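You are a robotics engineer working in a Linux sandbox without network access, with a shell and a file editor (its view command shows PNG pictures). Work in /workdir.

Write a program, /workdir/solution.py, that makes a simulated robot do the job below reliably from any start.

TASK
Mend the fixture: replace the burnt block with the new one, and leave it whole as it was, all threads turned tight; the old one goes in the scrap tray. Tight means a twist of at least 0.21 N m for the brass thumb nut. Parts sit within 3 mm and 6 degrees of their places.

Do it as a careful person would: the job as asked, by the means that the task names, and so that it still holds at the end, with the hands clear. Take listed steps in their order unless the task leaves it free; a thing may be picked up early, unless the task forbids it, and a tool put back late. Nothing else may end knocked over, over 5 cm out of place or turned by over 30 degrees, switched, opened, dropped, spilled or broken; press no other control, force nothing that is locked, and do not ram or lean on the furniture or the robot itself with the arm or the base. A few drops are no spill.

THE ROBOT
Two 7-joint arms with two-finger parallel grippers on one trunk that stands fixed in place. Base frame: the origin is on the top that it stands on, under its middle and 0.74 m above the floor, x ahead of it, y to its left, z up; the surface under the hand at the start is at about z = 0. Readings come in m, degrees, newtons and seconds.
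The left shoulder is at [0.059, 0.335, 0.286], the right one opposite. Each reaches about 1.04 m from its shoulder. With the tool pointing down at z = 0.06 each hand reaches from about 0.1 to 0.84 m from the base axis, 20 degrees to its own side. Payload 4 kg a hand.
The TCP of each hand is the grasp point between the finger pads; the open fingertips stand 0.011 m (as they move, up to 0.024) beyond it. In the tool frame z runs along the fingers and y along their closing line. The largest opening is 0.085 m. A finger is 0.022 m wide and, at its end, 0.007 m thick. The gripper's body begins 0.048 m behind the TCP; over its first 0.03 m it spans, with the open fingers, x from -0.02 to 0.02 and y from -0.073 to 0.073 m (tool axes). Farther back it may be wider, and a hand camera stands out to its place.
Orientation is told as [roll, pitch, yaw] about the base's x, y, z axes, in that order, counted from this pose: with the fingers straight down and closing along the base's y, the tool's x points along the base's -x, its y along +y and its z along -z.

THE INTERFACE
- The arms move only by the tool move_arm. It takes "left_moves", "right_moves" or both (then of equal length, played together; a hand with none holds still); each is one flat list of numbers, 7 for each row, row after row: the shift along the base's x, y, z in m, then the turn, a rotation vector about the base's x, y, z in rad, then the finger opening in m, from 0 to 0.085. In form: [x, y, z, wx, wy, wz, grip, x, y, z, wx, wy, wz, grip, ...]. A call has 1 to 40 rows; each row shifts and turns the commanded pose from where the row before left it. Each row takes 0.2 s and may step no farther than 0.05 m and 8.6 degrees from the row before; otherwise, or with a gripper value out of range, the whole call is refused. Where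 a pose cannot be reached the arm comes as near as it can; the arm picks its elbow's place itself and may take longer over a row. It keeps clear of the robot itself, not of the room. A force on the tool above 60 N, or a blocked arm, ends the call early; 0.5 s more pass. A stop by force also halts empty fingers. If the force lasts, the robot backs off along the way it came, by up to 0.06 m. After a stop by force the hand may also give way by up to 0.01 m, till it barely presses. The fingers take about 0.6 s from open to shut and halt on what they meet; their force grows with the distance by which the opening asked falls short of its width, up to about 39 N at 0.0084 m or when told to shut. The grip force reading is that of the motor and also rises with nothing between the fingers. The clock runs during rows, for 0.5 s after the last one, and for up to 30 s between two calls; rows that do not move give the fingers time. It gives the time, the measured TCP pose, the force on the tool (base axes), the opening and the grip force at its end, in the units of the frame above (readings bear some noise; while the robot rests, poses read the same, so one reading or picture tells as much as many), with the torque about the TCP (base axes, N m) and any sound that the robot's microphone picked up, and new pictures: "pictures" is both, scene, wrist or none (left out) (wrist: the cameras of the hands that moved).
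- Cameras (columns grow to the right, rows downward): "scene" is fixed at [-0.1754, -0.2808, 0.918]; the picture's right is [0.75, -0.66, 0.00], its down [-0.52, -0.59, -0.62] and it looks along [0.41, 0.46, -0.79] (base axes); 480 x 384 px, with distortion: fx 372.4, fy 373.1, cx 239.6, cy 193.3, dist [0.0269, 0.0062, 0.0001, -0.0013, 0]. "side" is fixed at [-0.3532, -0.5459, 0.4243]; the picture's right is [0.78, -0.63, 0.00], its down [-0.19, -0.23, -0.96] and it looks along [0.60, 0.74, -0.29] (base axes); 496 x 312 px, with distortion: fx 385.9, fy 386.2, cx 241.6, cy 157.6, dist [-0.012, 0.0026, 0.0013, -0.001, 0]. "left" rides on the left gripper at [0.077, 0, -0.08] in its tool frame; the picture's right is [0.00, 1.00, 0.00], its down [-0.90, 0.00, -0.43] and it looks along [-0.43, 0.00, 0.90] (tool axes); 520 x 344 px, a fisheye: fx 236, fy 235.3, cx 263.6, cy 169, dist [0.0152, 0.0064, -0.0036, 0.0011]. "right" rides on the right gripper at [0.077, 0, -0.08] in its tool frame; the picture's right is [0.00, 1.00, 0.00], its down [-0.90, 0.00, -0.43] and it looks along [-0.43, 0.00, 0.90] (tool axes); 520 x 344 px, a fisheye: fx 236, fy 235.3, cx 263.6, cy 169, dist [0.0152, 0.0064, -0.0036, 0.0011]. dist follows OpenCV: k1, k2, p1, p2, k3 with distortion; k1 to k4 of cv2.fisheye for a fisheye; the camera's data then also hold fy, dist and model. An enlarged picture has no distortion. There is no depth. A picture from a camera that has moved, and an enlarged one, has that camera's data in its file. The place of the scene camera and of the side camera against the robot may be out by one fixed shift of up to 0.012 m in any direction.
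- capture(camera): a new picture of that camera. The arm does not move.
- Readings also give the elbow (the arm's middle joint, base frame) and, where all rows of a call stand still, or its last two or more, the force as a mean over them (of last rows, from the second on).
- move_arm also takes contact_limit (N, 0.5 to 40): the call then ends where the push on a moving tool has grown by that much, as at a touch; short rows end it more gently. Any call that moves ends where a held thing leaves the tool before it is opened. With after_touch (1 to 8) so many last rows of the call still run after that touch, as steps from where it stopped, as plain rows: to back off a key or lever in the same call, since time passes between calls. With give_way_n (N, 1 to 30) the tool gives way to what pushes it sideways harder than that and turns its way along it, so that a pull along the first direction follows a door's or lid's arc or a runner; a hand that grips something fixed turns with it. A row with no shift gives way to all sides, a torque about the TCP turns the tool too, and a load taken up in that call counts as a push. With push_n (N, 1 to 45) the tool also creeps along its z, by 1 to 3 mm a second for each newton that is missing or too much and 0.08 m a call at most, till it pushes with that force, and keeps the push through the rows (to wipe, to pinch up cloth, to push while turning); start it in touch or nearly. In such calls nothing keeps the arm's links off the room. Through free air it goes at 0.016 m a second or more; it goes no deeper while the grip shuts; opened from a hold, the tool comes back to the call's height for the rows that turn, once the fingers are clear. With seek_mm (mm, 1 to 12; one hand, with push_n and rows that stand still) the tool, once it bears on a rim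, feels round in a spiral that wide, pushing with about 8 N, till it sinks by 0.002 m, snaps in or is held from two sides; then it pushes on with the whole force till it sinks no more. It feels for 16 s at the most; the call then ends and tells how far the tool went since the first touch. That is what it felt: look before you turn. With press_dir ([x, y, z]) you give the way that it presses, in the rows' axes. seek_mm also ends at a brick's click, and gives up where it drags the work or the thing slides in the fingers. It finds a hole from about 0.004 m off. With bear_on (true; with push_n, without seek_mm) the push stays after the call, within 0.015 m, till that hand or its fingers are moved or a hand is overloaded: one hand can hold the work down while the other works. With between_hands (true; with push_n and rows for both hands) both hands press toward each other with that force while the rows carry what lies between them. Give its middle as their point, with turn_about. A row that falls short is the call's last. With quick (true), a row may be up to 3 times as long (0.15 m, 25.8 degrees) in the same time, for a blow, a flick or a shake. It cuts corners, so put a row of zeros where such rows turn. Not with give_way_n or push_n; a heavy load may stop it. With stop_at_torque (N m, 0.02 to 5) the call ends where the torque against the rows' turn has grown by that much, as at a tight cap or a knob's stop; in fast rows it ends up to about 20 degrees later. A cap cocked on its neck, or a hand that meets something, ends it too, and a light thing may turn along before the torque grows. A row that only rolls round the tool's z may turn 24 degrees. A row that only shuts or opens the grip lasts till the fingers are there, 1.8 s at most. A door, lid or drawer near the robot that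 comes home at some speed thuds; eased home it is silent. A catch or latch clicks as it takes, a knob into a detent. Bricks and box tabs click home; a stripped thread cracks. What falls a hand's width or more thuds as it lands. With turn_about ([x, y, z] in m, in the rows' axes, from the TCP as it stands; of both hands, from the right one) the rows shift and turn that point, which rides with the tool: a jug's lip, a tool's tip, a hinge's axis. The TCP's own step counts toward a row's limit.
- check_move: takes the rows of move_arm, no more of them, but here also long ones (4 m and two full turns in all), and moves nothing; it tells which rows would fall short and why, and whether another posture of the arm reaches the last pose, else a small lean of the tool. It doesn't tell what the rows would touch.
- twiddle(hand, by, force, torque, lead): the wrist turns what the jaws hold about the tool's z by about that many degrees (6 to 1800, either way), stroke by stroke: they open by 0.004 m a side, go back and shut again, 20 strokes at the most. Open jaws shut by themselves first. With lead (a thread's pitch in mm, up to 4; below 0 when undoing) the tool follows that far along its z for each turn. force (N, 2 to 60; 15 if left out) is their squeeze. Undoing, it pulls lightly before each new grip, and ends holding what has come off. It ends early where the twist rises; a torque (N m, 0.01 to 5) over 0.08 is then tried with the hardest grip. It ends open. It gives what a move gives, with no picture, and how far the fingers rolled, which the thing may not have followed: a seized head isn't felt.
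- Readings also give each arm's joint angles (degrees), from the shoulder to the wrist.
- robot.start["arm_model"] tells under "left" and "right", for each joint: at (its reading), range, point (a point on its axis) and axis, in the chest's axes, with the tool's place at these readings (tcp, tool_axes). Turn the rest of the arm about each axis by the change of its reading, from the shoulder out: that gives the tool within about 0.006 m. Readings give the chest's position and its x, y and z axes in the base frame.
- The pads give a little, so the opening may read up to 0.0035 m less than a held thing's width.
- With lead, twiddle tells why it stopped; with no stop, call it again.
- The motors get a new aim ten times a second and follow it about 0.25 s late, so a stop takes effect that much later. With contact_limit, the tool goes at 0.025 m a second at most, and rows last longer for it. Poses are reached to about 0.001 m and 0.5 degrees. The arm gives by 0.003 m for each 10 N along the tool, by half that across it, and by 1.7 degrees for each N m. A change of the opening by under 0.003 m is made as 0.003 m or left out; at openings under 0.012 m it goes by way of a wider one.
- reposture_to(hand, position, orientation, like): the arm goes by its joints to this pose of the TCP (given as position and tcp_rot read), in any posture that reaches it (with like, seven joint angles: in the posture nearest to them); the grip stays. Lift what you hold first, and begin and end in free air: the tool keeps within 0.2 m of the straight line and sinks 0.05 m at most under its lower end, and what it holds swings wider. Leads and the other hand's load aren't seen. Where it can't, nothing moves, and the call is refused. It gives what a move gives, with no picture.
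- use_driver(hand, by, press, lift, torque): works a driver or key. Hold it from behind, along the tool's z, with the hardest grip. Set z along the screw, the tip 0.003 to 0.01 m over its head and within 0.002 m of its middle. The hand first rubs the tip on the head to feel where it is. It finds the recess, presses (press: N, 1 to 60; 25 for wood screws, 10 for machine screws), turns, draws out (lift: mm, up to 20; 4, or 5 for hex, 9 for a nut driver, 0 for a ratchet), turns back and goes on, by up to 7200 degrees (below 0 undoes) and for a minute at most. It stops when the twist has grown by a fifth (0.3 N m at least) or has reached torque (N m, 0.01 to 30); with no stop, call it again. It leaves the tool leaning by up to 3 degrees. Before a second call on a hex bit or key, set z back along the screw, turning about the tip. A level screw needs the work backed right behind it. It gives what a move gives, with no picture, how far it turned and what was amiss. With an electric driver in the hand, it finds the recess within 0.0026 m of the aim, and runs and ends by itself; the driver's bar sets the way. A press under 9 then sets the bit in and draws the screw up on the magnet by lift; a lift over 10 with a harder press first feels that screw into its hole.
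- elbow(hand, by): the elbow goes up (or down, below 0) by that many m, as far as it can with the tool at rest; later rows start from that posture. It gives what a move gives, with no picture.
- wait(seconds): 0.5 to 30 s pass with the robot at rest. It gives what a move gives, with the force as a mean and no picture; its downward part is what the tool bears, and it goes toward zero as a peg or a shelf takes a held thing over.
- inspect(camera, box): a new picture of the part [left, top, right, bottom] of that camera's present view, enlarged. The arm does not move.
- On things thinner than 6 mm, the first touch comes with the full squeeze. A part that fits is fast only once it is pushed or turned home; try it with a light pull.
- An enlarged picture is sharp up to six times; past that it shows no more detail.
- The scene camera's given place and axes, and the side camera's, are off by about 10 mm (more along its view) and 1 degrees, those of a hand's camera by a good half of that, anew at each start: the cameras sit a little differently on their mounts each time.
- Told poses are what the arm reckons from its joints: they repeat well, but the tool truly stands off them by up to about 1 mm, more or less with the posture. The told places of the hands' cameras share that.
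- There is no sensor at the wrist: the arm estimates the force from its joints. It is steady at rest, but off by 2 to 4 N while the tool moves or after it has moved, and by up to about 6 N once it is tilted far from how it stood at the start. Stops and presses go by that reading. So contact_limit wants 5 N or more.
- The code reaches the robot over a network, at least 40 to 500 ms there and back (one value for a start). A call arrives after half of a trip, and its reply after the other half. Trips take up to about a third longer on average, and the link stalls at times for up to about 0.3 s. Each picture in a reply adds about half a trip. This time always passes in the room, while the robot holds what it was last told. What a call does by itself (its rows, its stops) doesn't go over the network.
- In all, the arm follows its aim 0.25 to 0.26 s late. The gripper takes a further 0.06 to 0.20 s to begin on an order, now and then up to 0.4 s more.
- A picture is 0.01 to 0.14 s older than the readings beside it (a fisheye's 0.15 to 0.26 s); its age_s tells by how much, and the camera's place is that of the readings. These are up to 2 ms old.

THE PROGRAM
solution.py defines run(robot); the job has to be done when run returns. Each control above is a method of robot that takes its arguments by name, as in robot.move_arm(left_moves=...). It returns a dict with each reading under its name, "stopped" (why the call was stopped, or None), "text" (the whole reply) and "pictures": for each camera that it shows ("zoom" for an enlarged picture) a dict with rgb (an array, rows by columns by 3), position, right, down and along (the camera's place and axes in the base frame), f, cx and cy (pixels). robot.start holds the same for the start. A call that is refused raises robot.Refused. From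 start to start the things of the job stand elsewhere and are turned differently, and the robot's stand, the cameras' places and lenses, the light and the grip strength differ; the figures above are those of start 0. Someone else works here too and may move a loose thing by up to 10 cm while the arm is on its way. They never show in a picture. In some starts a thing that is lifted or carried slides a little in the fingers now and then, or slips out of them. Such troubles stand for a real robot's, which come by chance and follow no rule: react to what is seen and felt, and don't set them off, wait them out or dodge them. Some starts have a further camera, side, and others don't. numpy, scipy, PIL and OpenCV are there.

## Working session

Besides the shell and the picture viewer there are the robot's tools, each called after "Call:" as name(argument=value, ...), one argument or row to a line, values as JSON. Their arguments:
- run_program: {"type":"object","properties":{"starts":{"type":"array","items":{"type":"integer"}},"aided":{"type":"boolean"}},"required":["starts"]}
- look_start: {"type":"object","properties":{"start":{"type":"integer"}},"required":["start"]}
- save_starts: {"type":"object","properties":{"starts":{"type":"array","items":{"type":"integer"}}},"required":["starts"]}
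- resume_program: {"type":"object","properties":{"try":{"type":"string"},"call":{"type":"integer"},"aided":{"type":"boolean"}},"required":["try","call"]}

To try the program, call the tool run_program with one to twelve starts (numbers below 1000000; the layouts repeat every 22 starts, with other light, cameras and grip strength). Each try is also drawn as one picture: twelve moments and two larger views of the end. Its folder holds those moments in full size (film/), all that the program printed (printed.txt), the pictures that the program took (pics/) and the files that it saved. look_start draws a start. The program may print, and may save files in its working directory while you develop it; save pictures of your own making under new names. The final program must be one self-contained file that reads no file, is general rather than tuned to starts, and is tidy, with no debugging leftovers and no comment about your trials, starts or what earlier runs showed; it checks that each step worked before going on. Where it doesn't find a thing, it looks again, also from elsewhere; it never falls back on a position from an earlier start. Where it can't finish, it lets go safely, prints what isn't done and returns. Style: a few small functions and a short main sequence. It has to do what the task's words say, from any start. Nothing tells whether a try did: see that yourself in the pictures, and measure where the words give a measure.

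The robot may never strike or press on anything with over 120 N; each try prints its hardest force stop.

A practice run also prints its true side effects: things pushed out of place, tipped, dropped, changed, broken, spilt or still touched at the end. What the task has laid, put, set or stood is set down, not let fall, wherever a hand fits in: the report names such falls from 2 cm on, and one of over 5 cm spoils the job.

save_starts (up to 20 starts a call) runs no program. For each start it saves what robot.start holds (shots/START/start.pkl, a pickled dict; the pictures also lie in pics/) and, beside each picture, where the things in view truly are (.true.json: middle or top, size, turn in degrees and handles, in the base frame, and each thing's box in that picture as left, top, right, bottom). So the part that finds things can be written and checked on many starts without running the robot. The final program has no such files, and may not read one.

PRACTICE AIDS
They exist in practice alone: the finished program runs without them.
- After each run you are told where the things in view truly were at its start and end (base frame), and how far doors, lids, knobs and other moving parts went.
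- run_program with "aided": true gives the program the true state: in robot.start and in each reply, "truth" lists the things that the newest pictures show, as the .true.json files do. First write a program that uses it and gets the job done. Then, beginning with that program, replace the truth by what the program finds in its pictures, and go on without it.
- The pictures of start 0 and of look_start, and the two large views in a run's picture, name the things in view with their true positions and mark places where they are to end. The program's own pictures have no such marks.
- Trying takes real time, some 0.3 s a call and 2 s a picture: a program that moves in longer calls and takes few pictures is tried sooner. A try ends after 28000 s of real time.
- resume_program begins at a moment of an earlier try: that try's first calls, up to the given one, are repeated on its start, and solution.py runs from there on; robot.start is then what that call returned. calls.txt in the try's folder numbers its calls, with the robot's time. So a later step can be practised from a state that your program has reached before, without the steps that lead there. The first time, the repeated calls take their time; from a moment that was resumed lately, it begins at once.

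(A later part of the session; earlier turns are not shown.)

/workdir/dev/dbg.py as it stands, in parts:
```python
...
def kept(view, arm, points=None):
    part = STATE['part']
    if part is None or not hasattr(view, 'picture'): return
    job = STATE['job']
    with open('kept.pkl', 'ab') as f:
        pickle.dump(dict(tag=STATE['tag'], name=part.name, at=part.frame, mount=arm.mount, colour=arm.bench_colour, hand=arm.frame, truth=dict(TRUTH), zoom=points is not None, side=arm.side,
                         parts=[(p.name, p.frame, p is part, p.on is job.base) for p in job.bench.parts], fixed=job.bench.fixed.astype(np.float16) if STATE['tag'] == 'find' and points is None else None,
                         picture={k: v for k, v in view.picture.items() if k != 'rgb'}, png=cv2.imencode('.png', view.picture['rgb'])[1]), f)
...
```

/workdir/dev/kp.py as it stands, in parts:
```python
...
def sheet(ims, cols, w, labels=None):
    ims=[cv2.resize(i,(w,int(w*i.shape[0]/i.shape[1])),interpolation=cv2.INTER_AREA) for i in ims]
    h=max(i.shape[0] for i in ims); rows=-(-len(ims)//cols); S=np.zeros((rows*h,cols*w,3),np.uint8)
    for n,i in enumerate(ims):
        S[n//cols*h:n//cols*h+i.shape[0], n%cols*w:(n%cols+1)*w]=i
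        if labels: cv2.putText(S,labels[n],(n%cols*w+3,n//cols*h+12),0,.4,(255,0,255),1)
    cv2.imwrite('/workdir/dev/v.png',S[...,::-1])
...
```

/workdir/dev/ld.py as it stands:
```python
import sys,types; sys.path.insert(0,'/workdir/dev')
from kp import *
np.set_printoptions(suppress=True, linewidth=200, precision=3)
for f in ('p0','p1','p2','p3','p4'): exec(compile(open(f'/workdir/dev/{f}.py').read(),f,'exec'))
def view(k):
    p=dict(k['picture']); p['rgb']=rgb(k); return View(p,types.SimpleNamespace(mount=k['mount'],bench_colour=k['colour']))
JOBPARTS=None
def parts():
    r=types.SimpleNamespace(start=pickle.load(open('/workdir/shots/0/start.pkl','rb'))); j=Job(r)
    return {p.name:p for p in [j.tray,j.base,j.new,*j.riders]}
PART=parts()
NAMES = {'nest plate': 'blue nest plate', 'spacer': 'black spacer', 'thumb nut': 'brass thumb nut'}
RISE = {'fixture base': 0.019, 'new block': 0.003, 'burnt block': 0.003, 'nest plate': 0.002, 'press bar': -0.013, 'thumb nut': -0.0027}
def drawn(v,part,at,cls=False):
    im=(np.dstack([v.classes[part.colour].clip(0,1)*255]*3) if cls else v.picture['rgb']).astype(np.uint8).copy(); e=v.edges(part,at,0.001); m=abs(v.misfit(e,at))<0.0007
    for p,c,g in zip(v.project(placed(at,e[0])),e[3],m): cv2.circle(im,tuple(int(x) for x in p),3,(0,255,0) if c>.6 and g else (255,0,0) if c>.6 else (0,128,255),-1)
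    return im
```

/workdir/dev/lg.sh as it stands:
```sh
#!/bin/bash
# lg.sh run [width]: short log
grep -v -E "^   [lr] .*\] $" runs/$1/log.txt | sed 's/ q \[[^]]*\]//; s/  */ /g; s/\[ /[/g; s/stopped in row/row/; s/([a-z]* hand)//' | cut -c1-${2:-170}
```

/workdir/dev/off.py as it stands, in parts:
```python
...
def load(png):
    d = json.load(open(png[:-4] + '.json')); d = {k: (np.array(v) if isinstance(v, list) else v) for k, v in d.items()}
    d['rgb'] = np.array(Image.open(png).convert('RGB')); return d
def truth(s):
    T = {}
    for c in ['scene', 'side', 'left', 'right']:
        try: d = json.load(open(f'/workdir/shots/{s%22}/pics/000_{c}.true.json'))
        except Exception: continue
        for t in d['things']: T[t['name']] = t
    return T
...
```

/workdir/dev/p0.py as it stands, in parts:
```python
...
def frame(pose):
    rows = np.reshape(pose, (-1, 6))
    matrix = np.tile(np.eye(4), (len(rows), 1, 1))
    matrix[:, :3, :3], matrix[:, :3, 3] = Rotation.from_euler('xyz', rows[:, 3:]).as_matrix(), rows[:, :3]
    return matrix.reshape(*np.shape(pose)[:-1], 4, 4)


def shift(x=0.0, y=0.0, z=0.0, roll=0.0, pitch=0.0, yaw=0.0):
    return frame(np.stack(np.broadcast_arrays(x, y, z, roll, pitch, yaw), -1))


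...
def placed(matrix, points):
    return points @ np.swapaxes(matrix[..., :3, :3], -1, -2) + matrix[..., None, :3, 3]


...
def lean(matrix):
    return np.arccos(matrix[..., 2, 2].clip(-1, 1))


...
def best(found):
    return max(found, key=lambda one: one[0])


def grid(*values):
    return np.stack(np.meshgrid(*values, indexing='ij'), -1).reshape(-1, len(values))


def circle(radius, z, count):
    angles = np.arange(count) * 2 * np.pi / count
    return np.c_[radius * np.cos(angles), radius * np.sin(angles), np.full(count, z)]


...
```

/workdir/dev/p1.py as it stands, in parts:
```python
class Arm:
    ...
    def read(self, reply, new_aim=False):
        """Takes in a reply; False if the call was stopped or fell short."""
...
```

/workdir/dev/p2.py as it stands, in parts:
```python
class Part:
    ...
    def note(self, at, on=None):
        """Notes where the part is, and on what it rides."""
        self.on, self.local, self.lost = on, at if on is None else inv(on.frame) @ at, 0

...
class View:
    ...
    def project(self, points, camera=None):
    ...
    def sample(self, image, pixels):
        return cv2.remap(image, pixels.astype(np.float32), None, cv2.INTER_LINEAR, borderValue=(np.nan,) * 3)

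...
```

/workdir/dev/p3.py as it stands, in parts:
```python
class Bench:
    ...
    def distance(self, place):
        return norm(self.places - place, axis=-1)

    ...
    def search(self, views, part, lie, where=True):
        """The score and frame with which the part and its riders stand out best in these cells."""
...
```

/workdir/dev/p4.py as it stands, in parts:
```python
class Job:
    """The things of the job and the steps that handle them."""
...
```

```bash
cd /workdir; grep -h "^OUT" runs/029_*/log.txt | grep -c . ; for r in runs/029_*; do grep "^OUT" $r/log.txt | sed "s/^/${r#runs/029_start} /" | cut -c1-230; done
```

```text
30
66 OUT FAIL press bar off drop 1038 |  [380 122  11] lean 49 e [-75.2  87.6  10.5] yaw -31.0 tilt 119 | ['the  is not to be seen', 'the  is not to be seen', 'there is no way to move ', 'the  is not to be seen', 'the  is not to be 
67 OUT ok thumb nut off drop 299 |  [292 -60   8] lean 0 e [1.  0.5 0. ] tilt 180 | []
67 OUT ok thumb nut off drop 288 |  [208  91  15] lean 30 e [ -0.  -61.3 118.2] tilt 0 | []
67 OUT FAIL press bar off drop 938 |  [347 -16  -2] lean 1 e [-135.1  -28.7  114.4] yaw -14.6 tilt 0 | ['there is no way to move ', 'there is no way to move ', 'there is no way to move ', 'there is no way to move ', 'there is no w
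68 OUT ok new block off  163 |  [248 338  15] lean 0 e [1.4 1.6 0. ] yaw 0.1 tilt 0 | ['the  has been moved', 'the  is not where it was']
68 OUT ok press bar off drop 98 |  [266 604  13] lean 0 e [ 0.9  1.4 -0. ] yaw -0.4 tilt 0 | []
68 OUT ok spacer off drop 92 |  [192 627  67] lean 0 e [0.6 0.7 0. ] tilt 0 | []
68 OUT FAIL spacer off drop 915 | None | ['the  is not to be seen', 'the  is not to be seen', 'the  is not to be seen', 'the  is not to be seen', 'the  is not to be seen']
71 OUT ok thumb nut off drop 416 |  [242  41  71] lean 0 e [ 1.1 -0.4  0. ] yaw -0.0 tilt 0 | ['the fixture base is not ', 'the arm was stopped on i']
71 OUT ok thumb nut off drop 323 |  [186 300  13] lean 90 e [1.2 0.  0. ] tilt 90 | []
71 OUT FAIL spacer off drop 897 |  [178 -66  10] lean 90 e [43.9 35.4 90. ] tilt 0 | ['the  is not to be seen', 'the  is not to be seen', 'the  is not to be seen', 'the  is not to be seen', 'the  is not to be seen']
73 OUT ok thumb nut off drop 273 |  [261  -9 133] lean 0 e [ 0.3 -0.6  0. ] tilt 0 | []
73 OUT ok press bar off drop 588 |  [327 168  -3] lean 1 e [ 0.3  0.5 16.4] yaw 0.2 tilt 180 | ['there is no way to move ', 'the  is not to be seen', 'the  is not to be seen', 'the  is not to be seen', 'the  is not to be seen']
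73 OUT FAIL burnt block back drop 1363 |  [252  46  70] lean 14 e [ 4.  -0.2 -3.1] yaw 1.7 tilt 0 | ['the  is not where it was', 'the  is not to be seen', 'the  is not where it was', 'the  is not where it was', 'the  is not where 
74 OUT ok thumb nut off drop 283 |  [101 -86   8] lean 0 e [ 0.1 -1.1  0. ] tilt 180 | []
74 OUT FAIL press bar off drop 864 |  [379 -79  11] lean 49 e [-141.4   43.7   91.5] yaw 57.7 tilt 90 | ['the  is not to be seen', 'the  is not to be seen', 'there is no way to move ', 'the  is not to be seen', 'the  is not to be 
75 OUT ok thumb nut off drop 308 |  [153 163 133] lean 0 e [-2.   1.2  0. ] tilt 0 | []
75 OUT FAIL spacer off drop 908 | None | ['the  is not to be seen', 'the  is not to be seen', 'the  is not to be seen', 'the  is not to be seen', 'the  is not to be seen']
77 OUT ok new block off  44 | None | ['the  has been moved']
77 OUT FAIL thumb nut off drop 1040 |  [230 -59 133] lean 0 e [0.9 0.1 0. ] tilt 0 | ['the  is not to be seen', 'the  is not to be seen', 'the  is not to be seen', 'the  is not to be seen', 'the  did not come away']
79 OUT ok nest plate off drop 377 |  [87 22 19] lean 8 e [-0.6 -0.3 -1.3] yaw -0.7 tilt 7 | ['there is no way to move ', 'there is no way to move ', 'there is no way to move ', 'there is no way to move ']
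79 OUT FAIL burnt block back drop 512 |  [261 120  66] lean 169 e [0.6 0.6 5.4] yaw 0.4 tilt 14 | ['the  is not to be seen', 'the  is not to be seen']
80 OUT FAIL thumb nut off drop 1001 |  [308   4  60] lean 180 e [ 0.6 -0.7  0. ] tilt 180 | ['the  is not where it was', 'there is no way to move ', 'the  is not where it was', 'there is no way to move ', 'the  is not where it was
85 OUT FAIL thumb nut off drop 1167 |  [ 136 -468   13] lean 90 e [ 38.2 472.9 120. ] tilt 0 | ['the  is not to be seen', 'the  is not to be seen', 'the  is not to be seen', 'the  is not to be seen', 'the  is not to be seen']
86 OUT ok new block off  173 |  [292 219  15] lean 0 e [1.2 0.6 0. ] yaw 0.3 tilt 0 | ['the  does not rest where']
86 OUT ok thumb nut off drop 257 |  [ 222 -117    8] lean 0 e [ 0.3 -0.   0. ] tilt 180 | []
86 OUT ok thumb nut off drop 318 |  [316 114  13] lean 90 e [-0.3  0.4  0. ] tilt 90 | []
86 OUT ok spacer off drop 99 |  [201 140 100] lean 0 e [0.3 0.4 0. ] tilt 0 | []
86 OUT ok spacer off drop 92 |  [137   5 102] lean 0 e [-0.2  0.4 -1.6] tilt 0 | []
86 OUT FAIL nest plate off drop 805 |  [161  76 115] lean 12 e [-0.5  0.7  0.7] yaw 0.1 tilt 10 | ['the  is not to be seen', 'the  is not to be seen', 'the arm was stopped on i', 'the  is not to be seen', 'there is no way to move 
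```

```bash
cd /workdir; cat dev/kp.py; grep -h "^DROP" runs/0*/printed.txt | head -30
```

```text
import pickle, sys, glob, numpy as np, cv2
def kept(pat):
    for f in sorted(glob.glob(f'/workdir/runs/{pat}/kept.pkl')):
        with open(f,'rb') as h:
            i=0
            while True:
                try: k=pickle.load(h)
                except EOFError: break
                k['run']=f.split('/')[-2]; k['i']=i; i+=1
                yield k
def rgb(k): return cv2.imdecode(k['png'],1)
def sheet(ims, cols, w, labels=None):
    ims=[cv2.resize(i,(w,int(w*i.shape[0]/i.shape[1])),interpolation=cv2.INTER_AREA) for i in ims]
    h=max(i.shape[0] for i in ims); rows=-(-len(ims)//cols); S=np.zeros((rows*h,cols*w,3),np.uint8)
    for n,i in enumerate(ims):
        S[n//cols*h:n//cols*h+i.shape[0], n%cols*w:(n%cols+1)*w]=i
        if labels: cv2.putText(S,labels[n],(n%cols*w+3,n//cols*h+12),0,.4,(255,0,255),1)
    cv2.imwrite('/workdir/dev/v.png',S[...,::-1])
if __name__=='__main__':
    pat,tag,name,cols,w,n=sys.argv[1:7]
    ks=[k for k in kept(pat) if k['tag'] in tag.split(',') and any(x in k['name'] for x in name.split(','))]
    ks=ks[::max(1,len(ks)//int(n))][:int(n)]
    sheet([rgb(k) for k in ks],int(cols),int(w),[f"{k['run'][9:]} {k['i']} {k['tag']}" for k in ks])
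DROP nest plate 0.124
DROP thumb nut 0.167
DROP thumb nut 0.059
DROP thumb nut put [0.1693 0.1269 0.1355]
DROP thumb nut put [ 0.2753 -0.0387  0.1875]
DROP nest plate pick [0.1999 0.5772 0.1367]
DROP thumb nut put [0.2572 0.2056 0.1978]
DROP thumb nut undo [0.2321 0.0457 0.179 ]
DROP spacer put [ 0.2578 -0.3816  0.2379]
DROP spacer put [ 0.3047 -0.3662  0.0946]
DROP nest plate pick [0.1653 0.1507 0.0895]
DROP thumb nut pick [0.1503 0.7811 0.0401]
DROP new block put [0.2321 0.1231 0.1006]
DROP spacer put [0.2098 0.1445 0.1251]
DROP nest plate put [ 0.2081 -0.4521  0.1038]
DROP burnt block put [0.0616 0.1666 0.0414]
DROP nest plate put [0.2015 0.0456 0.1867]
```

```bash
cd /workdir; cat > /tmp/cnt.py <<'E'
exec(open('/workdir/dev/ld.py').read())
import collections
eps=[]
cur=None
for k in kept('0*'):
    if k['tag']=='find' and k.get('fixed') is not None and k.get('truth'):
        key=(k['run'],k['name'])
        if cur and cur['key']==key and k['i']==cur['last']+1 and len(cur['wide'])<3: cur['wide'].append(k); cur['last']=k['i']
        else: cur=dict(key=key,wide=[k],zoom=[],last=k['i']); eps.append(cur)
    elif k['tag']=='find' and k['zoom'] and cur and cur['key']==(k['run'],k['name']) and k['i']==cur['last']+1:
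        cur['zoom'].append(k); cur['last']=k['i']
eps=[e for e in eps if len(e['wide'])==3]
pickle.dump(eps,open('/tmp/eps.pkl','wb'))
print(len(eps), collections.Counter((e['key'][0][:3],e['key'][1]) for e in eps))
k=eps[-1]['wide'][0]; print(k['truth'].keys()); print(k['truth']['blue nest plate'])
E
python3 /tmp/cnt.py; ls -la /tmp/eps.pkl; df -h /tmp | tail -1; free -g | head -2
```

```text
583 Counter({('029', 'press bar'): 54, ('026', 'spacer'): 51, ('029', 'thumb nut'): 50, ('029', 'spacer'): 48, ('026', 'thumb nut'): 46, ('026', 'press bar'): 45, ('026', 'nest plate'): 36, ('024', 'spacer'): 29, ('026', 'new block'): 27, ('026', 'burnt block'): 27, ('024', 'new block'): 25, ('025', 'spacer'): 21, ('029', 'nest plate'): 20, ('029', 'burnt block'): 17, ('024', 'burnt block'): 11, ('024', 'nest plate'): 11, ('025', 'new block'): 11, ('020', 'thumb nut'): 9, ('024', 'press bar'): 9, ('025', 'press bar'): 5, ('020', 'fixture base'): 4, ('024', 'thumb nut'): 4, ('025', 'fixture base'): 3, ('028', 'spacer'): 3, ('025', 'nest plate'): 2, ('028', 'new block'): 2, ('028', 'thumb nut'): 2, ('028', 'nest plate'): 2, ('029', 'new block'): 2, ('029', 'fixture base'): 2, ('025', 'burnt block'): 1, ('025', 'thumb nut'): 1, ('025', 'scrap tray'): 1, ('028', 'press bar'): 1, ('028', 'fixture base'): 1})
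dict_keys(['fixture base', 'new block', 'blue nest plate', 'black spacer', 'press bar', 'brass thumb nut', 'burnt block', 'scrap tray', 'leaflet', 'yellow flat plug', 'yellow barrel plug', 'blue flat plug', 'blue barrel plug', 'yellow lead', 'blue lead'])
[{'name': 'blue nest plate', 'centre': [0.236, 0.031, 0.006], 'size': [0.18, 0.052, 0.012], 'yaw': -108.0, 'tilt': 0, 'foot_top_z': [0.0, 0.012]}]
-rw-r--r-- 1 agent agent 1820344797 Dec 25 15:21 /tmp/eps.pkl
/dev/vda        252G  9.2G   73G  12% /
               total        used        free      shared  buff/cache   available
Mem:               3           0           3           0           0           3
```

```bash
cd /workdir; rm /tmp/eps.pkl; mkdir -p /tmp/eps; cat > dev/mkeps.py <<'E'
"""mkeps.py PATTERN: one file per find episode (three wide views + close ones) with the lost part's truth."""
exec(open('/workdir/dev/ld.py').read())
import collections
seen=collections.Counter(); n=0
def flush(e):
    global n
    if not e or len(e['wide'])<3: return
    k=(e['zoom'] or e['wide'])[-1]; name=k['name']
    if name in ('fixture base','scrap tray'): return
    ts=k['truth'].get(NAMES.get(name,name),[])
    others=[f[:3,3] for nm,f,me,on in k['parts'] if nm==name and not me]
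    ts=[t for t in ts if all(norm(np.array(t['centre'])-o)>0.012 for o in others)]
    if len(ts)!=1: return
    t=ts[0]; key=(k['run'],name,tuple(np.round(t['centre'],2)))
    seen[key]+=1
    if seen[key]>2: return
    for w in e['wide'][1:]: w['fixed']=None
    for w in e['wide']+e['zoom']: w['truth']=None
    e['t']=t; e['first']=seen[key]==1
    pickle.dump(e,open(f"/tmp/eps/{k['run'][:3]}_{k['run'][9:]}_{e['wide'][0]['i']:03d}_{name.split()[0 if 'block' in name else -1]}.pkl",'wb')); n+=1
cur=None
for k in kept(sys.argv[1]):
    if k['tag']=='find' and k.get('fixed') is not None and k.get('truth'):
        key=(k['run'],k['name'])
        if cur and cur['key']==key and k['i']==cur['last']+1 and len(cur['wide'])<3: cur['wide'].append(k); cur['last']=k['i']
        else: flush(cur); cur=dict(key=key,wide=[k],zoom=[],last=k['i'])
    elif k['tag']=='find' and k['zoom'] and cur and cur['key']==(k['run'],k['name']) and k['i']==cur['last']+1:
        cur['zoom'].append(k); cur['last']=k['i']
flush(cur); print(n)
E
python3 dev/mkeps.py '0*'; du -sh /tmp/eps; ls /tmp/eps | sed 's/.*_//' | sort | uniq -c
cat > dev/ep.py <<'E'
exec(open('/workdir/dev/ld.py').read())
START=pickle.load(open('/workdir/shots/0/start.pkl','rb'))
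def episode(f):
    """job (state as in the episode), part, wide views, close views, truth"""
    e=pickle.load(open(f,'rb')); k=e['wide'][0]; job=Job(types.SimpleNamespace(start=START))
    job.bench.parts=[job.tray,job.base,*job.riders,job.new]; job.bench.fixed=k['fixed'].astype(float)
    assert [p.name for p in job.bench.parts]==[p[0] for p in k['parts']], f
    for p,(name,at,me,on) in zip(job.bench.parts,k['parts']):
        p.note(at,job.base if on else None)
        if me: part=p
    part.on,part.lost=None,2; part.local=k['at']
    return job,part,[view(w) for w in e['wide']],[view(w) for w in e['zoom']],e['t'],e
def err(part,at,t): return np.array(t['centre'])-(at@[0,0,RISE.get(part.name,0),1])[:3]
E
cat > dev/wide.py <<'E'
exec(open('/workdir/dev/ep.py').read())
for f in sorted(glob.glob(f'/tmp/eps/{sys.argv[1]}.pkl')):
    try: job,part,wide,close,t,e=episode(f)
    except AssertionError: continue
    b=job.bench; where=b.distance(part.frame[:2,3])<0.2
    score,at=best(b.search(wide,part,lie,where) for lie in part.lies)
    d=err(part,at,t); ok=norm(d[:2])<0.02+0.3*norm(part.corners[0])
    print('ok ' if ok else 'BAD',f[9:-4],(np.array(t['centre'])*1000).astype(int),'tilt',t.get('tilt'),'from drop %.0f'%(1000*norm(t['centre'][:2]-part.frame[:2,3])),'score %.2f'%score,(d*1000).round().astype(int),flush=True)
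E
(python3 dev/wide.py '02[0-5]*' > /tmp/w1.txt &  python3 dev/wide.py '02[6-9]*' > /tmp/w2.txt; wait); cat /tmp/w1.txt /tmp/w2.txt > /tmp/w0.txt; grep -c ^ok /tmp/w0.txt; grep BAD /tmp/w0.txt
```

```text
189
395M	/tmp/eps
     36 bar.pkl
     15 burnt.pkl
     19 new.pkl
     48 nut.pkl
     28 plate.pkl
     43 spacer.pkl
103
BAD 026_41_083_nut [204  94 133] tilt 0 from drop 186 score 0.40 [ -22 -154  120]
BAD 026_41_094_bar [168  28 112] tilt 0 from drop 56 score 0.56 [ 52 -86 101]
BAD 026_41_100_bar [168  28 112] tilt 0 from drop 98 score 0.55 [ 52 -89 101]
BAD 026_41_234_plate [168  28  83] tilt 0 from drop 216 score 0.46 [-32 126  77]
BAD 026_41_240_plate [168  28  83] tilt 0 from drop 133 score 0.49 [-32 133  77]
BAD 026_41_301_burnt [168  28  67] tilt 0 from drop 127 score 0.74 [-52  85  52]
BAD 026_41_307_burnt [168  28  67] tilt 0 from drop 127 score 0.79 [-54  85  47]
BAD 026_46_128_bar [144 566 112] tilt 0 from drop 1 score 0.35 [  44 -101  101]
BAD 026_46_135_bar [144 566 124] tilt 7 from drop 1 score 0.32 [  48 -118  113]
BAD 026_46_141_bar [144 566 124] tilt 7 from drop 1 score 0.23 [  7 -61  28]
BAD 026_46_155_bar [144 566 126] tilt 7 from drop 2 score 0.22 [ 16 -72  -2]
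BAD 026_46_161_bar [144 566 126] tilt 7 from drop 2 score 0.21 [ -1 -79  28]
BAD 026_46_201_spacer [135 640 100] tilt 0 from drop 0 score 0.23 [ -62 -178   85]
BAD 026_46_207_spacer [135 640 100] tilt 0 from drop 0 score 0.23 [ 25 -40  85]
BAD 026_46_327_plate [144 566  83] tilt 0 from drop 1 score 0.09 [ -9  83 -75]
BAD 026_46_333_plate [144 566  83] tilt 0 from drop 1 score 0.11 [  9 -77 -75]
BAD 026_46_389_burnt [144 566  67] tilt 0 from drop 1 score 0.18 [ -9 153  31]
BAD 026_46_395_burnt [144 566  67] tilt 0 from drop 1 score 0.18 [157  94  31]
BAD 026_54_006_nut [  -8  -50 -727] tilt 90 from drop 292 score 0.16 [-191  -16 -865]
BAD 026_54_014_nut [  -8  -50 -727] tilt 90 from drop 191 score 0.24 [-168 -125 -740]
BAD 029_66_021_bar [305 210  22] tilt 119 from drop 63 score 0.57 [-48  74  11]
BAD 029_66_027_bar [305 210  22] tilt 119 from drop 63 score 0.58 [-48  64  11]
BAD 029_67_026_nut [208  30 133] tilt 0 from drop 68 score 0.96 [  2 -61 120]
BAD 029_67_037_bar [212 -45 112] tilt 0 from drop 73 score 0.64 [-126  -25  101]
BAD 029_67_043_bar [212 -45 112] tilt 0 from drop 138 score 0.62 [-123  -30  101]
BAD 029_68_052_spacer [149 557  91] tilt 90 from drop 18 score 0.19 [ 66 175  76]
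BAD 029_68_058_spacer [149 557  91] tilt 90 from drop 18 score 0.23 [-79 177  76]
BAD 029_71_058_spacer [242  64  93] tilt 97 from drop 43 score 0.27 [ 22 122  26]
BAD 029_71_064_spacer [242  64  93] tilt 97 from drop 43 score 0.30 [ -11 -133   78]
BAD 029_74_029_bar [238 -35 103] tilt 90 from drop 23 score 0.55 [-120  -73   92]
BAD 029_74_035_bar [238 -35 103] tilt 90 from drop 23 score 0.42 [-120  -78   92]
BAD 029_75_032_spacer [159 117  93] tilt 82 from drop 13 score 0.47 [ -6 107  31]
BAD 029_75_038_spacer [159 117  93] tilt 82 from drop 13 score 0.23 [179  50  83]
BAD 029_77_011_nut [ 950 -459 -727] tilt 90 from drop 801 score 0.37 [ 729 -434 -792]
BAD 029_77_017_nut [ 950 -459 -727] tilt 90 from drop 801 score 0.44 [ 737 -426 -825]
BAD 029_85_015_nut [174   5 133] tilt 0 from drop 2 score 0.32 [ -44 -118   68]
BAD 029_85_021_nut [174   5 133] tilt 0 from drop 2 score 0.40 [-4 39 68]
BAD 029_86_075_plate [160  77 116] tilt 10 from drop 42 score 0.29 [48 57 58]
BAD 029_86_081_plate [160  77 116] tilt 10 from drop 42 score 0.33 [ 38 104 110]
```

```bash
cd /workdir; cat > /tmp/a.py <<'E'
exec(open('/workdir/dev/ep.py').read())
ims=[]
for f in ['029_68_052_spacer','029_71_058_spacer','029_75_032_spacer']:
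    job,part,wide,close,t,e=episode(f'/tmp/eps/{f}.pkl')
    for v in wide:
        c=v.project(np.array([t['centre']]))[0].astype(int); s=np.s_[max(c[1]-45,0):c[1]+45,max(c[0]-45,0):c[0]+45]
        ims+=[cv2.resize(v.picture['rgb'][s],(270,270),interpolation=cv2.INTER_CUBIC),cv2.resize(np.dstack([v.classes['black'][s].clip(0,1)*255]*3).astype(np.uint8),(270,270),interpolation=cv2.INTER_CUBIC)]
sheet(ims,6,250)
E
python3 /tmp/a.py
```

```text
(no output)
```

View /workdir/dev/v.png

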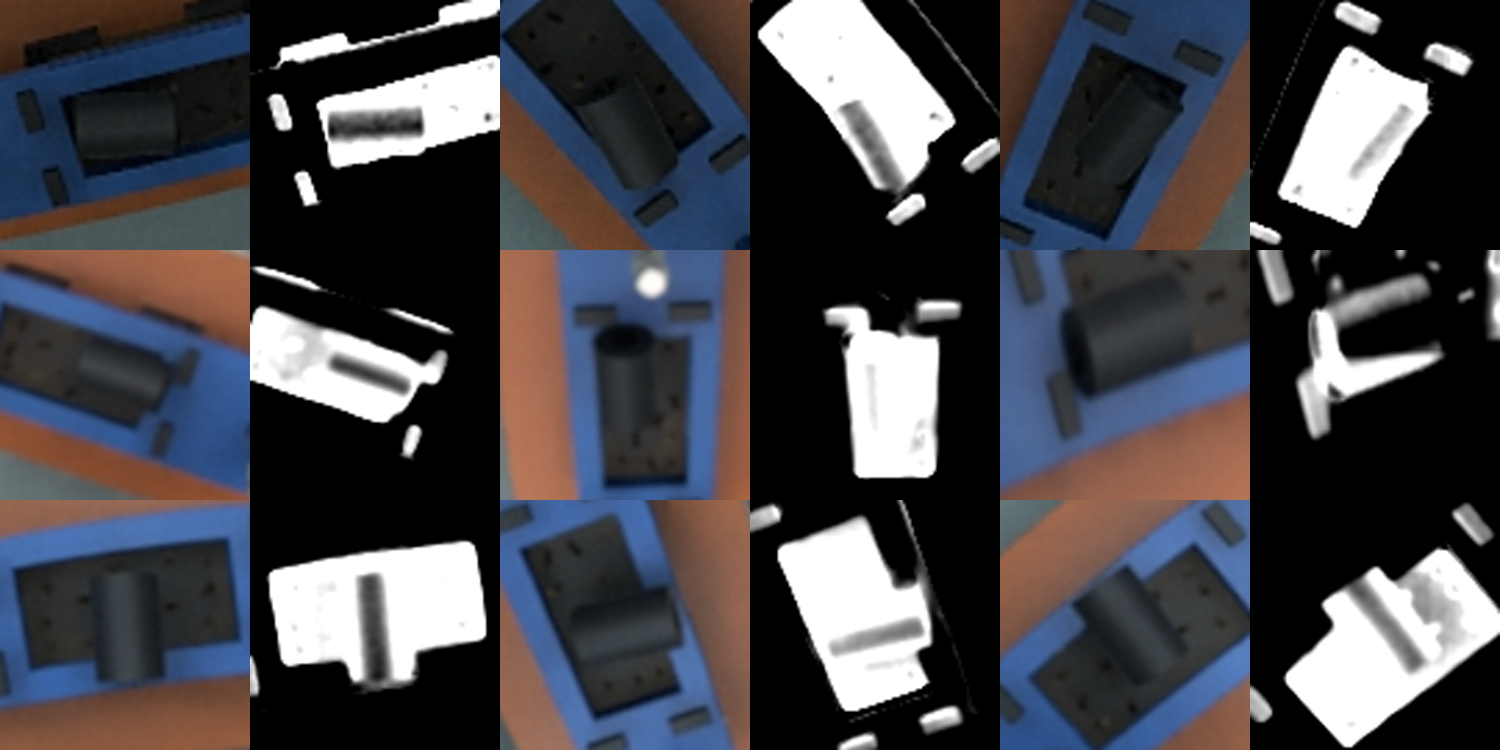

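```bash
cd /workdir; cat > /tmp/a.py <<'E'
exec(open('/workdir/dev/ld.py').read())
import collections
S=collections.defaultdict(list)
for k in kept('02[89]*'):
    if k['name'] not in('spacer','burnt block') or k['tag'] not in('locate','put') : continue
    if k['tag']=='locate' and not k['zoom']: continue
    p=PART[k['name']]; v=view(k)
    if lean(k['at'])>0.1: continue
    pts=circle(0.0075,0.015,24) if k['name']=='spacer' else grid(np.linspace(-.028,.028,12),np.linspace(-.012,.012,6),[0.012])
    c=v.sample(v.rgb,v.project(placed(k['at'],pts))[None])[0]
    if np.isnan(c).any(): continue
    t=np.log((c+6)/(k['colour']+6)); S[k['run'][:3]+k['run'][9:],k['name']].append([np.median(t[:,0]-t[:,2]),np.median(t.mean(1)),np.median(np.log(c[:,0]/c[:,2])-np.log(k['colour'][0]/k['colour'][2]))])
for r in sorted({r for r,n in S}):
    print(r,*[f"{n[:5]} {len(S[r,n])} warm {np.percentile(np.array(S[r,n])[:,0],[10,50,90]).round(2)} raw {np.median(np.array(S[r,n])[:,2]):.2f} light {np.median(np.array(S[r,n])[:,1]):.1f} |" for n in('spacer','burnt block') if S[r,n]])
E
python3 /tmp/a.py
```

```text
02848 space 10 warm [0.03 0.05 0.06] raw 0.04 light -0.9 | burnt 1 warm [0.16 0.16 0.16] raw 0.17 light -0.9 |
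02850 space 10 warm [0.05 0.06 0.12] raw 0.06 light -1.2 | burnt 1 warm [0.22 0.22 0.22] raw 0.24 light -1.0 |
02852 space 10 warm [0.05 0.05 0.08] raw 0.06 light -1.0 | burnt 1 warm [0.23 0.23 0.23] raw 0.25 light -1.0 |
02856 space 10 warm [0.02 0.05 0.07] raw 0.05 light -1.0 | burnt 1 warm [0.19 0.19 0.19] raw 0.21 light -0.9 |
02857 space 12 warm [0.03 0.05 0.06] raw 0.04 light -0.9 | burnt 1 warm [0.19 0.19 0.19] raw 0.20 light -1.0 |
02859 space 10 warm [0.02 0.03 0.05] raw 0.03 light -1.0 | burnt 1 warm [0.22 0.22 0.22] raw 0.24 light -0.9 |
02860 space 10 warm [0.03 0.05 0.06] raw 0.02 light -1.1 | burnt 1 warm [0.2 0.2 0.2] raw 0.19 light -1.0 |
02861 space 10 warm [0.06 0.07 0.09] raw 0.07 light -1.1 | burnt 1 warm [0.23 0.23 0.23] raw 0.26 light -1.0 |
02862 space 10 warm [0.04 0.05 0.06] raw 0.03 light -1.0 | burnt 1 warm [0.19 0.19 0.19] raw 0.21 light -1.1 |
02863 space 14 warm [0.05 0.06 0.07] raw 0.05 light -0.9 | burnt 1 warm [0.18 0.18 0.18] raw 0.19 light -0.8 |
02876 space 12 warm [0.03 0.05 0.05] raw 0.04 light -1.1 | burnt 1 warm [0.21 0.21 0.21] raw 0.22 light -1.0 |
02968 space 6 warm [0.03 0.05 0.06] raw 0.02 light -1.2 |
02971 space 1 warm [0.04 0.04 0.04] raw 0.04 light -1.0 |
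02973 space 6 warm [0.03 0.04 0.05] raw 0.03 light -1.1 | burnt 3 warm [0.3  0.34 0.35] raw 0.36 light -1.0 |
02975 space 1 warm [0.08 0.08 0.08] raw 0.07 light -0.7 |
02979 space 6 warm [0.06 0.08 0.09] raw 0.08 light -1.0 | burnt 1 warm [0.27 0.27 0.27] raw 0.30 light -1.1 |
02986 space 9 warm [0.06 0.07 0.07] raw 0.07 light -0.8 |
```

```bash
cd /workdir; dev/lg.sh 029_start86 190 | sed -n '/FORCED nest plate/,$p' | grep -v -E "^search|^ [lr] .*\] *$" | grep -v "^refit" | head -70
```

```text
FORCED nest plate [0.193 0.051 0.181]
TROUBLE the arm was stopped on its way | nest plate [193 51 165] lean 0 e [-32.9 26.3 -49. ] yaw -14.2 tilt 10
== bring nest plate 1081.5
== find nest plate 1081.5
fit find 3 nest plate [160 73 116] lean 0 e [0.3 4.2 0.4] yaw 0.6 tilt 10 by [-0.8 -2.8 32.6] seen 0.34
fit find 3 nest plate [160 76 116] lean 0 e [-0.5 0.6 -0.4] yaw 0.2 tilt 10 by [-0. 0.8 33.4] seen 0.35
TROUBLE the nest plate is not to be seen | nest plate [193 51 6] lean 0 e [-32.9 26.3 110. ] yaw 72.0 tilt 10
== bring nest plate 1139.1
== find nest plate 1139.1
fit find 3 nest plate [159 73 114] lean 0 e [1. 3.5 2.3] yaw 0.0 tilt 10 by [-1.5 -2.1 30.7] seen 0.46
fit find 3 nest plate [159 74 116] lean 0 e [1.4 2.9 -0.4] yaw 0.8 tilt 10 by [-1.9 -1.5 33.4] seen 0.31
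TROUBLE the nest plate is not to be seen | nest plate [193 51 6] lean 0 e [-32.9 26.3 110. ] yaw 72.0 tilt 10
== bring nest plate 1187.0
== find nest plate 1187.0
fit find 3 nest plate [158 72 117] lean 0 e [1.5 5.4 -0.5] yaw -1.7 tilt 10 by [-2. -3.9 33.5] seen 0.45
fit find 3 nest plate [161 78 116] lean 0 e [-1.3 -1.1 0.1] yaw 0.3 tilt 10 by [0.8 2.5 32.9] seen 0.34
FOUND nest plate [161 76 115] lean 12 e [-0.5 0.7 0.7] yaw 0.1 tilt 10
plan 8 right from [0.16 0.08 0.13 0.18 -0.12 -1.89] to [0.05 0.17 0.02 0. 0. -2.09]
 r 610 1256.9 [201.5 45.6 186.7] [7.5 -4.6 -123.5] F [-0.4 -1.1 1.1] T 0.19 o 43.2 0.0 row 5 : the held thing left the tool heard: thud
TROUBLE the arm was stopped on its way | nest plate [203 43 171] lean 9 e [21.4 -37.3 -144.5] yaw 10.5 tilt 63
== bring nest plate 1258.9
== find nest plate 1258.9
fit find 3 nest plate [160 76 83] lean 0 e [63.5 -69.6 -57. ] yaw -4.6 tilt 63 by [0. 0. 0.] seen 0.0
fit find 3 nest plate [160 76 83] lean 0 e [63.5 -69.6 -57. ] yaw -4.6 tilt 63 by [0. 0. 0.] seen 0.0
TROUBLE the nest plate is not to be seen | nest plate [202 46 6] lean 0 e [22.5 -39.6 20. ] yaw 67.0 tilt 63
== bring nest plate 1310.7
== find nest plate 1310.7
fit find 3 nest plate [160 76 83] lean 0 e [63.5 -69.6 -57. ] yaw -4.6 tilt 63 by [0. 0. 0.] seen 0.0
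fit find 3 nest plate [160 76 83] lean 0 e [63.5 -69.6 -57. ] yaw -4.6 tilt 63 by [0. 0. 0.] seen 0.0
FOUND nest plate [220 7 24] lean 117 e [3.8 -0.8 2.4] yaw -0.1 tilt 63
plan 8 none
plan 400 none
== drag nest plate 1349.8
 r 665 1361.9 [222.3 5.9 73.7] [-0.3 -0.1 163.9] F [0.7 -2. 3.3] T 0.25 o 0.0 30.0 row 3 : CONTACT
TROUBLE there is no way to move the nest plate | nest plate [220 7 24] lean 117 e [6.8 5.2 -1.6] yaw 4.9 tilt 42
== bring nest plate 1367.9
== find nest plate 1367.9
fit find 3 nest plate [160 76 83] lean 0 e [69.5 -56.6 -62. ] yaw 0.4 tilt 39 by [0. 0. 0.] seen 0.0
fit find 3 nest plate [160 76 83] lean 0 e [69.5 -56.6 -62. ] yaw 0.4 tilt 39 by [0. 0. 0.] seen 0.0
TROUBLE the nest plate is not to be seen | nest plate [220 7 24] lean 117 e [9.8 12.2 -2.6] yaw 4.9 tilt 39
== bring nest plate 1414.5
== find nest plate 1414.5
fit find 3 nest plate [160 76 83] lean 0 e [69.5 -56.6 -62. ] yaw 0.4 tilt 39 by [0. 0. 0.] seen 0.0
fit find 3 nest plate [160 76 83] lean 0 e [69.5 -56.6 -62. ] yaw 0.4 tilt 39 by [0. 0. 0.] seen 0.0
FOUND nest plate [230 18 22] lean 42 e [-0.3 1. -1. ] yaw 0.5 tilt 39
plan 8 none
plan 400 none
== drag nest plate 1453.7
TROUBLE there is no way to move the nest plate | nest plate [230 18 22] lean 42 e [3.7 4. -16. ] yaw 0.5 tilt 0
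== bring nest plate 1471.1
== find nest plate 1471.1
fit find 3 nest plate [160 76 83] lean 0 e [75.5 -44.6 -77. ] yaw 0.4 tilt 0 by [0. 0. 0.] seen 0.0
fit find 3 nest plate [160 76 83] lean 0 e [75.5 -44.6 -77. ] yaw 0.4 tilt 0 by [0. 0. 0.] seen 0.0
FOUND nest plate [236 30 6] lean 0 e [0.2 1. 0. ] yaw 0.6 tilt 0
plan 8 none
plan 400 none
== drag nest plate 1516.8
TROUBLE there is no way to move the nest plate | nest plate [236 30 6] lean 0 e [0.2 1. 0. ] yaw 0.6 tilt 0
== bring nest plate 1523.8
== find nest plate 1523.8
fit find 3 nest plate [160 76 83] lean 0 e [75.5 -44.6 -77. ] yaw 0.4 tilt 0 by [0. 0. 0.] seen 0.0
fit find 3 nest plate [160 76 83] lean 0 e [75.5 -44.6 -77. ] yaw 0.4 tilt 0 by [0. 0. 0.] seen 0.0
FOUND nest plate [236 30 6] lean 0 e [0.1 0.9 0. ] yaw 0.7 tilt 0
plan 8 none
plan 400 none
== drag nest plate 1566.2
TROUBLE there is no way to move the nest plate | nest plate [236 30 6] lean 0 e [0.1 0.9 0. ] yaw 0.7 tilt 0
== bring nest plate 1573.8
== find nest plate 1573.8
fit find 3 nest plate [160 76 83] lean 0 e [75.5 -44.6 -77. ] yaw 0.4 tilt 0 by [0. 0. 0.] seen 0.0
```

```bash
cd /workdir; dev/lg.sh 029_start73 170 | sed -n '/FORCED burnt/,$p' | grep -v -E "^ [lr] .*\] *$" | grep -E "^(TROUBLE|FOUND|fit find|refit locate|plan|== drag|FORCED| [lr] )" | head -42; echo; dev/lg.sh 029_start79 170 | sed -n '/FORCED burnt/,$p' | grep -E "^(TROUBLE|FOUND|refit locate|plan|== drag|FORCED| [lr] |REFUSED|Trace|  File|[A-Z][a-zA-Z]*Error)" | head -40; cat runs/029_start79/printed.txt | tail -3
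```

```text
FORCED burnt block [0.215 0.023 0.118]
TROUBLE the arm was stopped on its way | burnt block [215 23 97] lean 0 e [40.6 23.2 -30. ] yaw 9.5 tilt 0
fit find 3 burnt block [252 45 63] lean 0 e [3.8 1.5 3.6] yaw 1.3 tilt 0 by [-3.7 -1.6 -3.6] seen 0.39
fit find 3 burnt block [253 46 67] lean 0 e [3.5 0.2 -0.1] yaw 1.8 tilt 0 by [-3.4 -0.3 0.1] seen 0.47
FOUND burnt block [252 46 70] lean 14 e [4. -0.2 -3.1] yaw 1.7 tilt 0
plan 40 none
plan 0 none
plan 1569 left from [0.23 0.05 0.08 -0.01 -0.28 -0.01] to [0.09 0.15 0.02 0. -0.52 2.09]
refit locate 1 burnt block [253 46 70] lean 14 e [2.7 0.1 -3.1] yaw 2.2 tilt 0 by [1.2 -0.3 0. ] seen 0.48
TROUBLE the burnt block is not where it was | burnt block [252 46 70] lean 14 e [4. -0.2 -3.1] yaw 1.7 tilt 0
fit find 3 burnt block [253 46 67] lean 0 e [2.5 -0.3 -0.4] yaw 2.3 tilt 0 by [-2.4 0.2 0.4] seen 0.4
fit find 3 burnt block [253 46 69] lean 0 e [3.2 -0.4 -1.9] yaw 1.2 tilt 0 by [-3. 0.3 1.9] seen 0.44
TROUBLE the burnt block is not to be seen | burnt block [252 46 70] lean 14 e [4. -0.2 -3.1] yaw 1.7 tilt 0
fit find 3 burnt block [252 46 69] lean 0 e [3.6 -0.1 -1.8] yaw -0.0 tilt 0 by [-3.4 -0. 1.8] seen 0.37
fit find 3 burnt block [253 46 67] lean 0 e [3.2 0. 0.3] yaw 1.6 tilt 0 by [-3. -0.1 -0.3] seen 0.51
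FOUND burnt block [251 47 65] lean 166 e [5.1 -0.6 2.1] yaw 1.0 tilt 0
plan 40 none
plan 0 none
plan 1569 none
plan 14 none
plan 1613 left from [0.23 0.05 0.08 0.06 0.28 -3.13] to [0.12 0.12 0.04 0. -1.05 1.83]
refit locate 1 burnt block [251 43 65] lean 166 e [5. 2.8 2.1] yaw 1.4 tilt 0 by [0.1 -3.4 0. ] seen 0.76
refit locate 1 burnt block [251 46 65] lean 166 e [4.8 -0. 2.1] yaw 0.9 tilt 0 by [0.2 2.8 0. ] seen 0.82
plan 40 none
plan 0 none
plan 1568 none
plan 14 right from [0.12 0.12 0.03 0. 0. -1.33] to [0.06 0.17 0.03 0. 0. 2.36]
refit locate 1 burnt block [126 119 20] lean 90 e [129.7 -72.6 47. ] yaw 77.5 tilt 0 by [5.2 -6.8 0. ] seen 0.41
TROUBLE the burnt block is not where it was | burnt block [121 125 20] lean 90 e [134.9 -79.4 47. ] yaw 77.4 tilt 0
fit find 3 burnt block [250 52 87] lean 0 e [6.4 -6.2 -20.2] yaw -0.1 tilt 0 by [-6.3 6.1 20.2] seen 0.32
fit find 3 burnt block [256 46 67] lean 0 e [0.1 -0.1 0. ] yaw -0.4 tilt 0 by [0. 0. 0.] seen 0.0
FOUND burnt block [123 118 37] lean 89 e [133.1 -71.5 30.3] yaw 77.4 tilt 0
plan 40 none
plan 0 none
plan 1569 left from [0.12 0.11 0.05 -0.01 -0.77 1.81] to [0.09 0.09 0.02 -0. 0.79 -0.26]
refit locate 1 burnt block [121 108 37] lean 89 e [135.3 -62.1 30.3] yaw 77.6 tilt 0 by [-2.2 -9.4 0. ] seen 0.37
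TROUBLE the burnt block is not where it was | burnt block [123 118 37] lean 89 e [133.1 -71.5 30.3] yaw 77.4 tilt 0
fit find 3 burnt block [253 51 65] lean 0 e [3.2 -4.9 2.1] yaw -0.1 tilt 0 by [-3. 4.8 -2.1] seen 0.29
fit find 3 burnt block [256 46 67] lean 0 e [0.1 -0.1 0. ] yaw -0.4 tilt 0 by [0. 0. 0.] seen 0.0
FOUND burnt block [122 118 20] lean 90 e [133.6 -72.3 47. ] yaw 77.5 tilt 0
plan 40 none
plan 0 none

FORCED burnt block [0.301 0.095 0.115]
TROUBLE the arm was stopped on its way | burnt block [301 95 98] lean 0 e [-39.2 25.6 -26.8] yaw -21.2 tilt 14
TROUBLE the burnt block is not to be seen | burnt block [301 95 15] lean 0 e [-39.2 25.6 56. ] yaw -79.0 tilt 14
TROUBLE the burnt block is not to be seen | burnt block [301 95 15] lean 0 e [-39.2 25.6 56. ] yaw -79.0 tilt 14
FOUND burnt block [261 120 66] lean 169 e [0.6 0.6 5.4] yaw 0.4 tilt 14
plan 40 none
plan 0 none
plan 1411 none
plan 5 none
plan 1473 right from [0.27 0.12 0.09 -0.01 -0.32 0.19] to [0.2 0.41 0.01 0. 1.05 -1.05]
refit locate 1 burnt block [260 120 66] lean 169 e [2.2 0.9 5.4] yaw 0.5 tilt 14 by [-1.6 -0.3 0. ] seen 0.68
refit locate 1 burnt block [260 120 66] lean 169 e [1.9 1.1 5.4] yaw 0.6 tilt 14 by [0.3 -0.1 0. ] seen 0.57
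plan 40 none
plan 0 none
plan 1408 none
plan 5 none
plan 1470 right from [0.19 0.42 0.03 0. 0.52 -1.05] to [0.21 0.42 0.03 0. 0.52 -1.05]
refit locate 1 burnt block [187 430 20] lean 90 e [2.7 -4.2 0. ] yaw 0.0 tilt 90 by [-1. 0.3 0. ] seen 0.89
refit locate 1 burnt block [188 430 20] lean 90 e [2. -4. 0.] yaw 0.1 tilt 90 by [0.7 -0.2 0. ] seen 0.91
plan 40 none
plan 0 none
plan 1408 none
plan 5 none
plan 1470 right from [0.21 0.42 0.03 0. 0.52 -1.05] to [0.19 0.42 0.03 0. 0.52 -1.05]
refit locate 1 burnt block [204 433 20] lean 90 e [1.7 -4.8 0. ] yaw -0.1 tilt 90 by [-0.7 -0.1 0. ] seen 0.89
refit locate 1 burnt block [204 433 20] lean 90 e [2.2 -5. 0. ] yaw -0.1 tilt 90 by [-0.6 0.2 0. ] seen 0.91
plan 40 none
plan 0 none
plan 1408 none
plan 5 none
plan 1470 right from [0.19 0.43 0.03 0. 0.52 -1.04] to [0.21 0.42 0.03 0. 0.52 -1.05]
refit locate 1 burnt block [186 433 20] lean 90 e [1.5 -4.1 0. ] yaw -0.2 tilt 90 by [-0.2 -0.3 0. ] seen 0.88
refit locate 1 burnt block [186 433 20] lean 90 e [1.5 -3.7 0. ] yaw -0.2 tilt 90 by [-0. -0.4 0. ] seen 0.92
plan 40 none
plan 0 none
plan 1408 none
plan 5 none
plan 1470 right from [0.21 0.43 0.03 0. 0.52 -1.05] to [0.19 0.42 0.03 0. 0.52 -1.05]
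refit locate 1 burnt block [204 434 20] lean 90 e [1.4 -4.7 0. ] yaw 0.1 tilt 90 by [-0.3 -0.3 0. ] seen 0.89
refit locate 1 burnt block [204 434 20] lean 90 e [1.1 -4.7 0. ] yaw 0.1 tilt 90 by [0.3 0. 0. ] seen 0.92
The fixture is not mended: stop
t 1509.1 troubles 8 ['the arm was stopped on its way', 'the burnt block is not to be see', 'there is no way to move the nest']
```

```bash
cd /workdir; dev/lg.sh 029_start80 170 | sed -n '/FORCED thumb/,$p' | grep -E "^(TROUBLE|FOUND|refit locate|plan|== drag|FORCED| [lr] |REFUSED)" | head -32
```

```text
FORCED thumb nut [0.304 -0.003 0.194]
TROUBLE the arm was stopped on its way | thumb nut [304 -3 175] lean 0 e [4.5 6.3 -114.7] tilt 180
FOUND thumb nut [308 4 60] lean 180 e [0.6 -0.7 0. ] tilt 180
plan 16 none
plan 1650 none
plan 142 none
plan 1661 none
plan 142 none
plan 1661 none
plan 192 left from [0.31 0. 0.08 -0. -0. -0.01] to [0.12 -0.2 0.03 0. 0. 0.39]
refit locate 1 thumb nut [309 4 60] lean 180 e [0. -1.2 0. ] tilt 180 by [0.5 0.4 0. ] seen 0.55
TROUBLE the thumb nut is not where it was | thumb nut [308 4 60] lean 180 e [0.6 -0.7 0. ] tilt 180
FOUND thumb nut [308 4 62] lean 177 e [0.8 -0.8 -2.3] tilt 180
plan 16 none
plan 1650 none
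plan 142 none
plan 1661 none
plan 142 none
plan 1661 none
plan 192 none
plan 1650 none
== drag thumb nut 363.9
TROUBLE there is no way to move the thumb nut | thumb nut [308 4 62] lean 177 e [0.8 -0.8 -2.3] tilt 180
FOUND thumb nut [308 4 60] lean 0 e [0.5 -1. 0. ] tilt 180
plan 16 left from [0.31 0.01 0.08 0. 0. 0.34] to [0.12 -0.2 0.03 0. 0. 0.39]
refit locate 1 thumb nut [307 3 60] lean 0 e [2.1 -0.3 0. ] tilt 180 by [-1.6 -0.7 0. ] seen 0.58
refit locate 1 thumb nut [293 -4 60] lean 0 e [16.2 6.8 0. ] tilt 180 by [-14.1 -7. 0. ] seen 0.0
TROUBLE the thumb nut is not where it was | thumb nut [307 3 60] lean 0 e [2.1 -0.3 0. ] tilt 180
FOUND thumb nut [308 4 62] lean 177 e [0.7 -0.7 -2.2] tilt 180
plan 16 none
plan 1650 none
plan 142 none
```

```bash
cd /workdir; cat > /tmp/a.py <<'E'
exec(open('/workdir/dev/ld.py').read())
ims=[]
for k in kept('029_start80'):
    if k['name']=='thumb nut' and k['zoom'] and k['tag'] in('locate','find') and k['i']>5 and len(ims)<24:
        v=view(k); p=PART[k['name']]; at=shift(.3086,.0033,.0573,pitch=np.pi)
        ims+=[drawn(v,p,at),drawn(v,p,at,True)]
sheet(ims,8,190)
E
python3 /tmp/a.py
```

```text
(no output)
```

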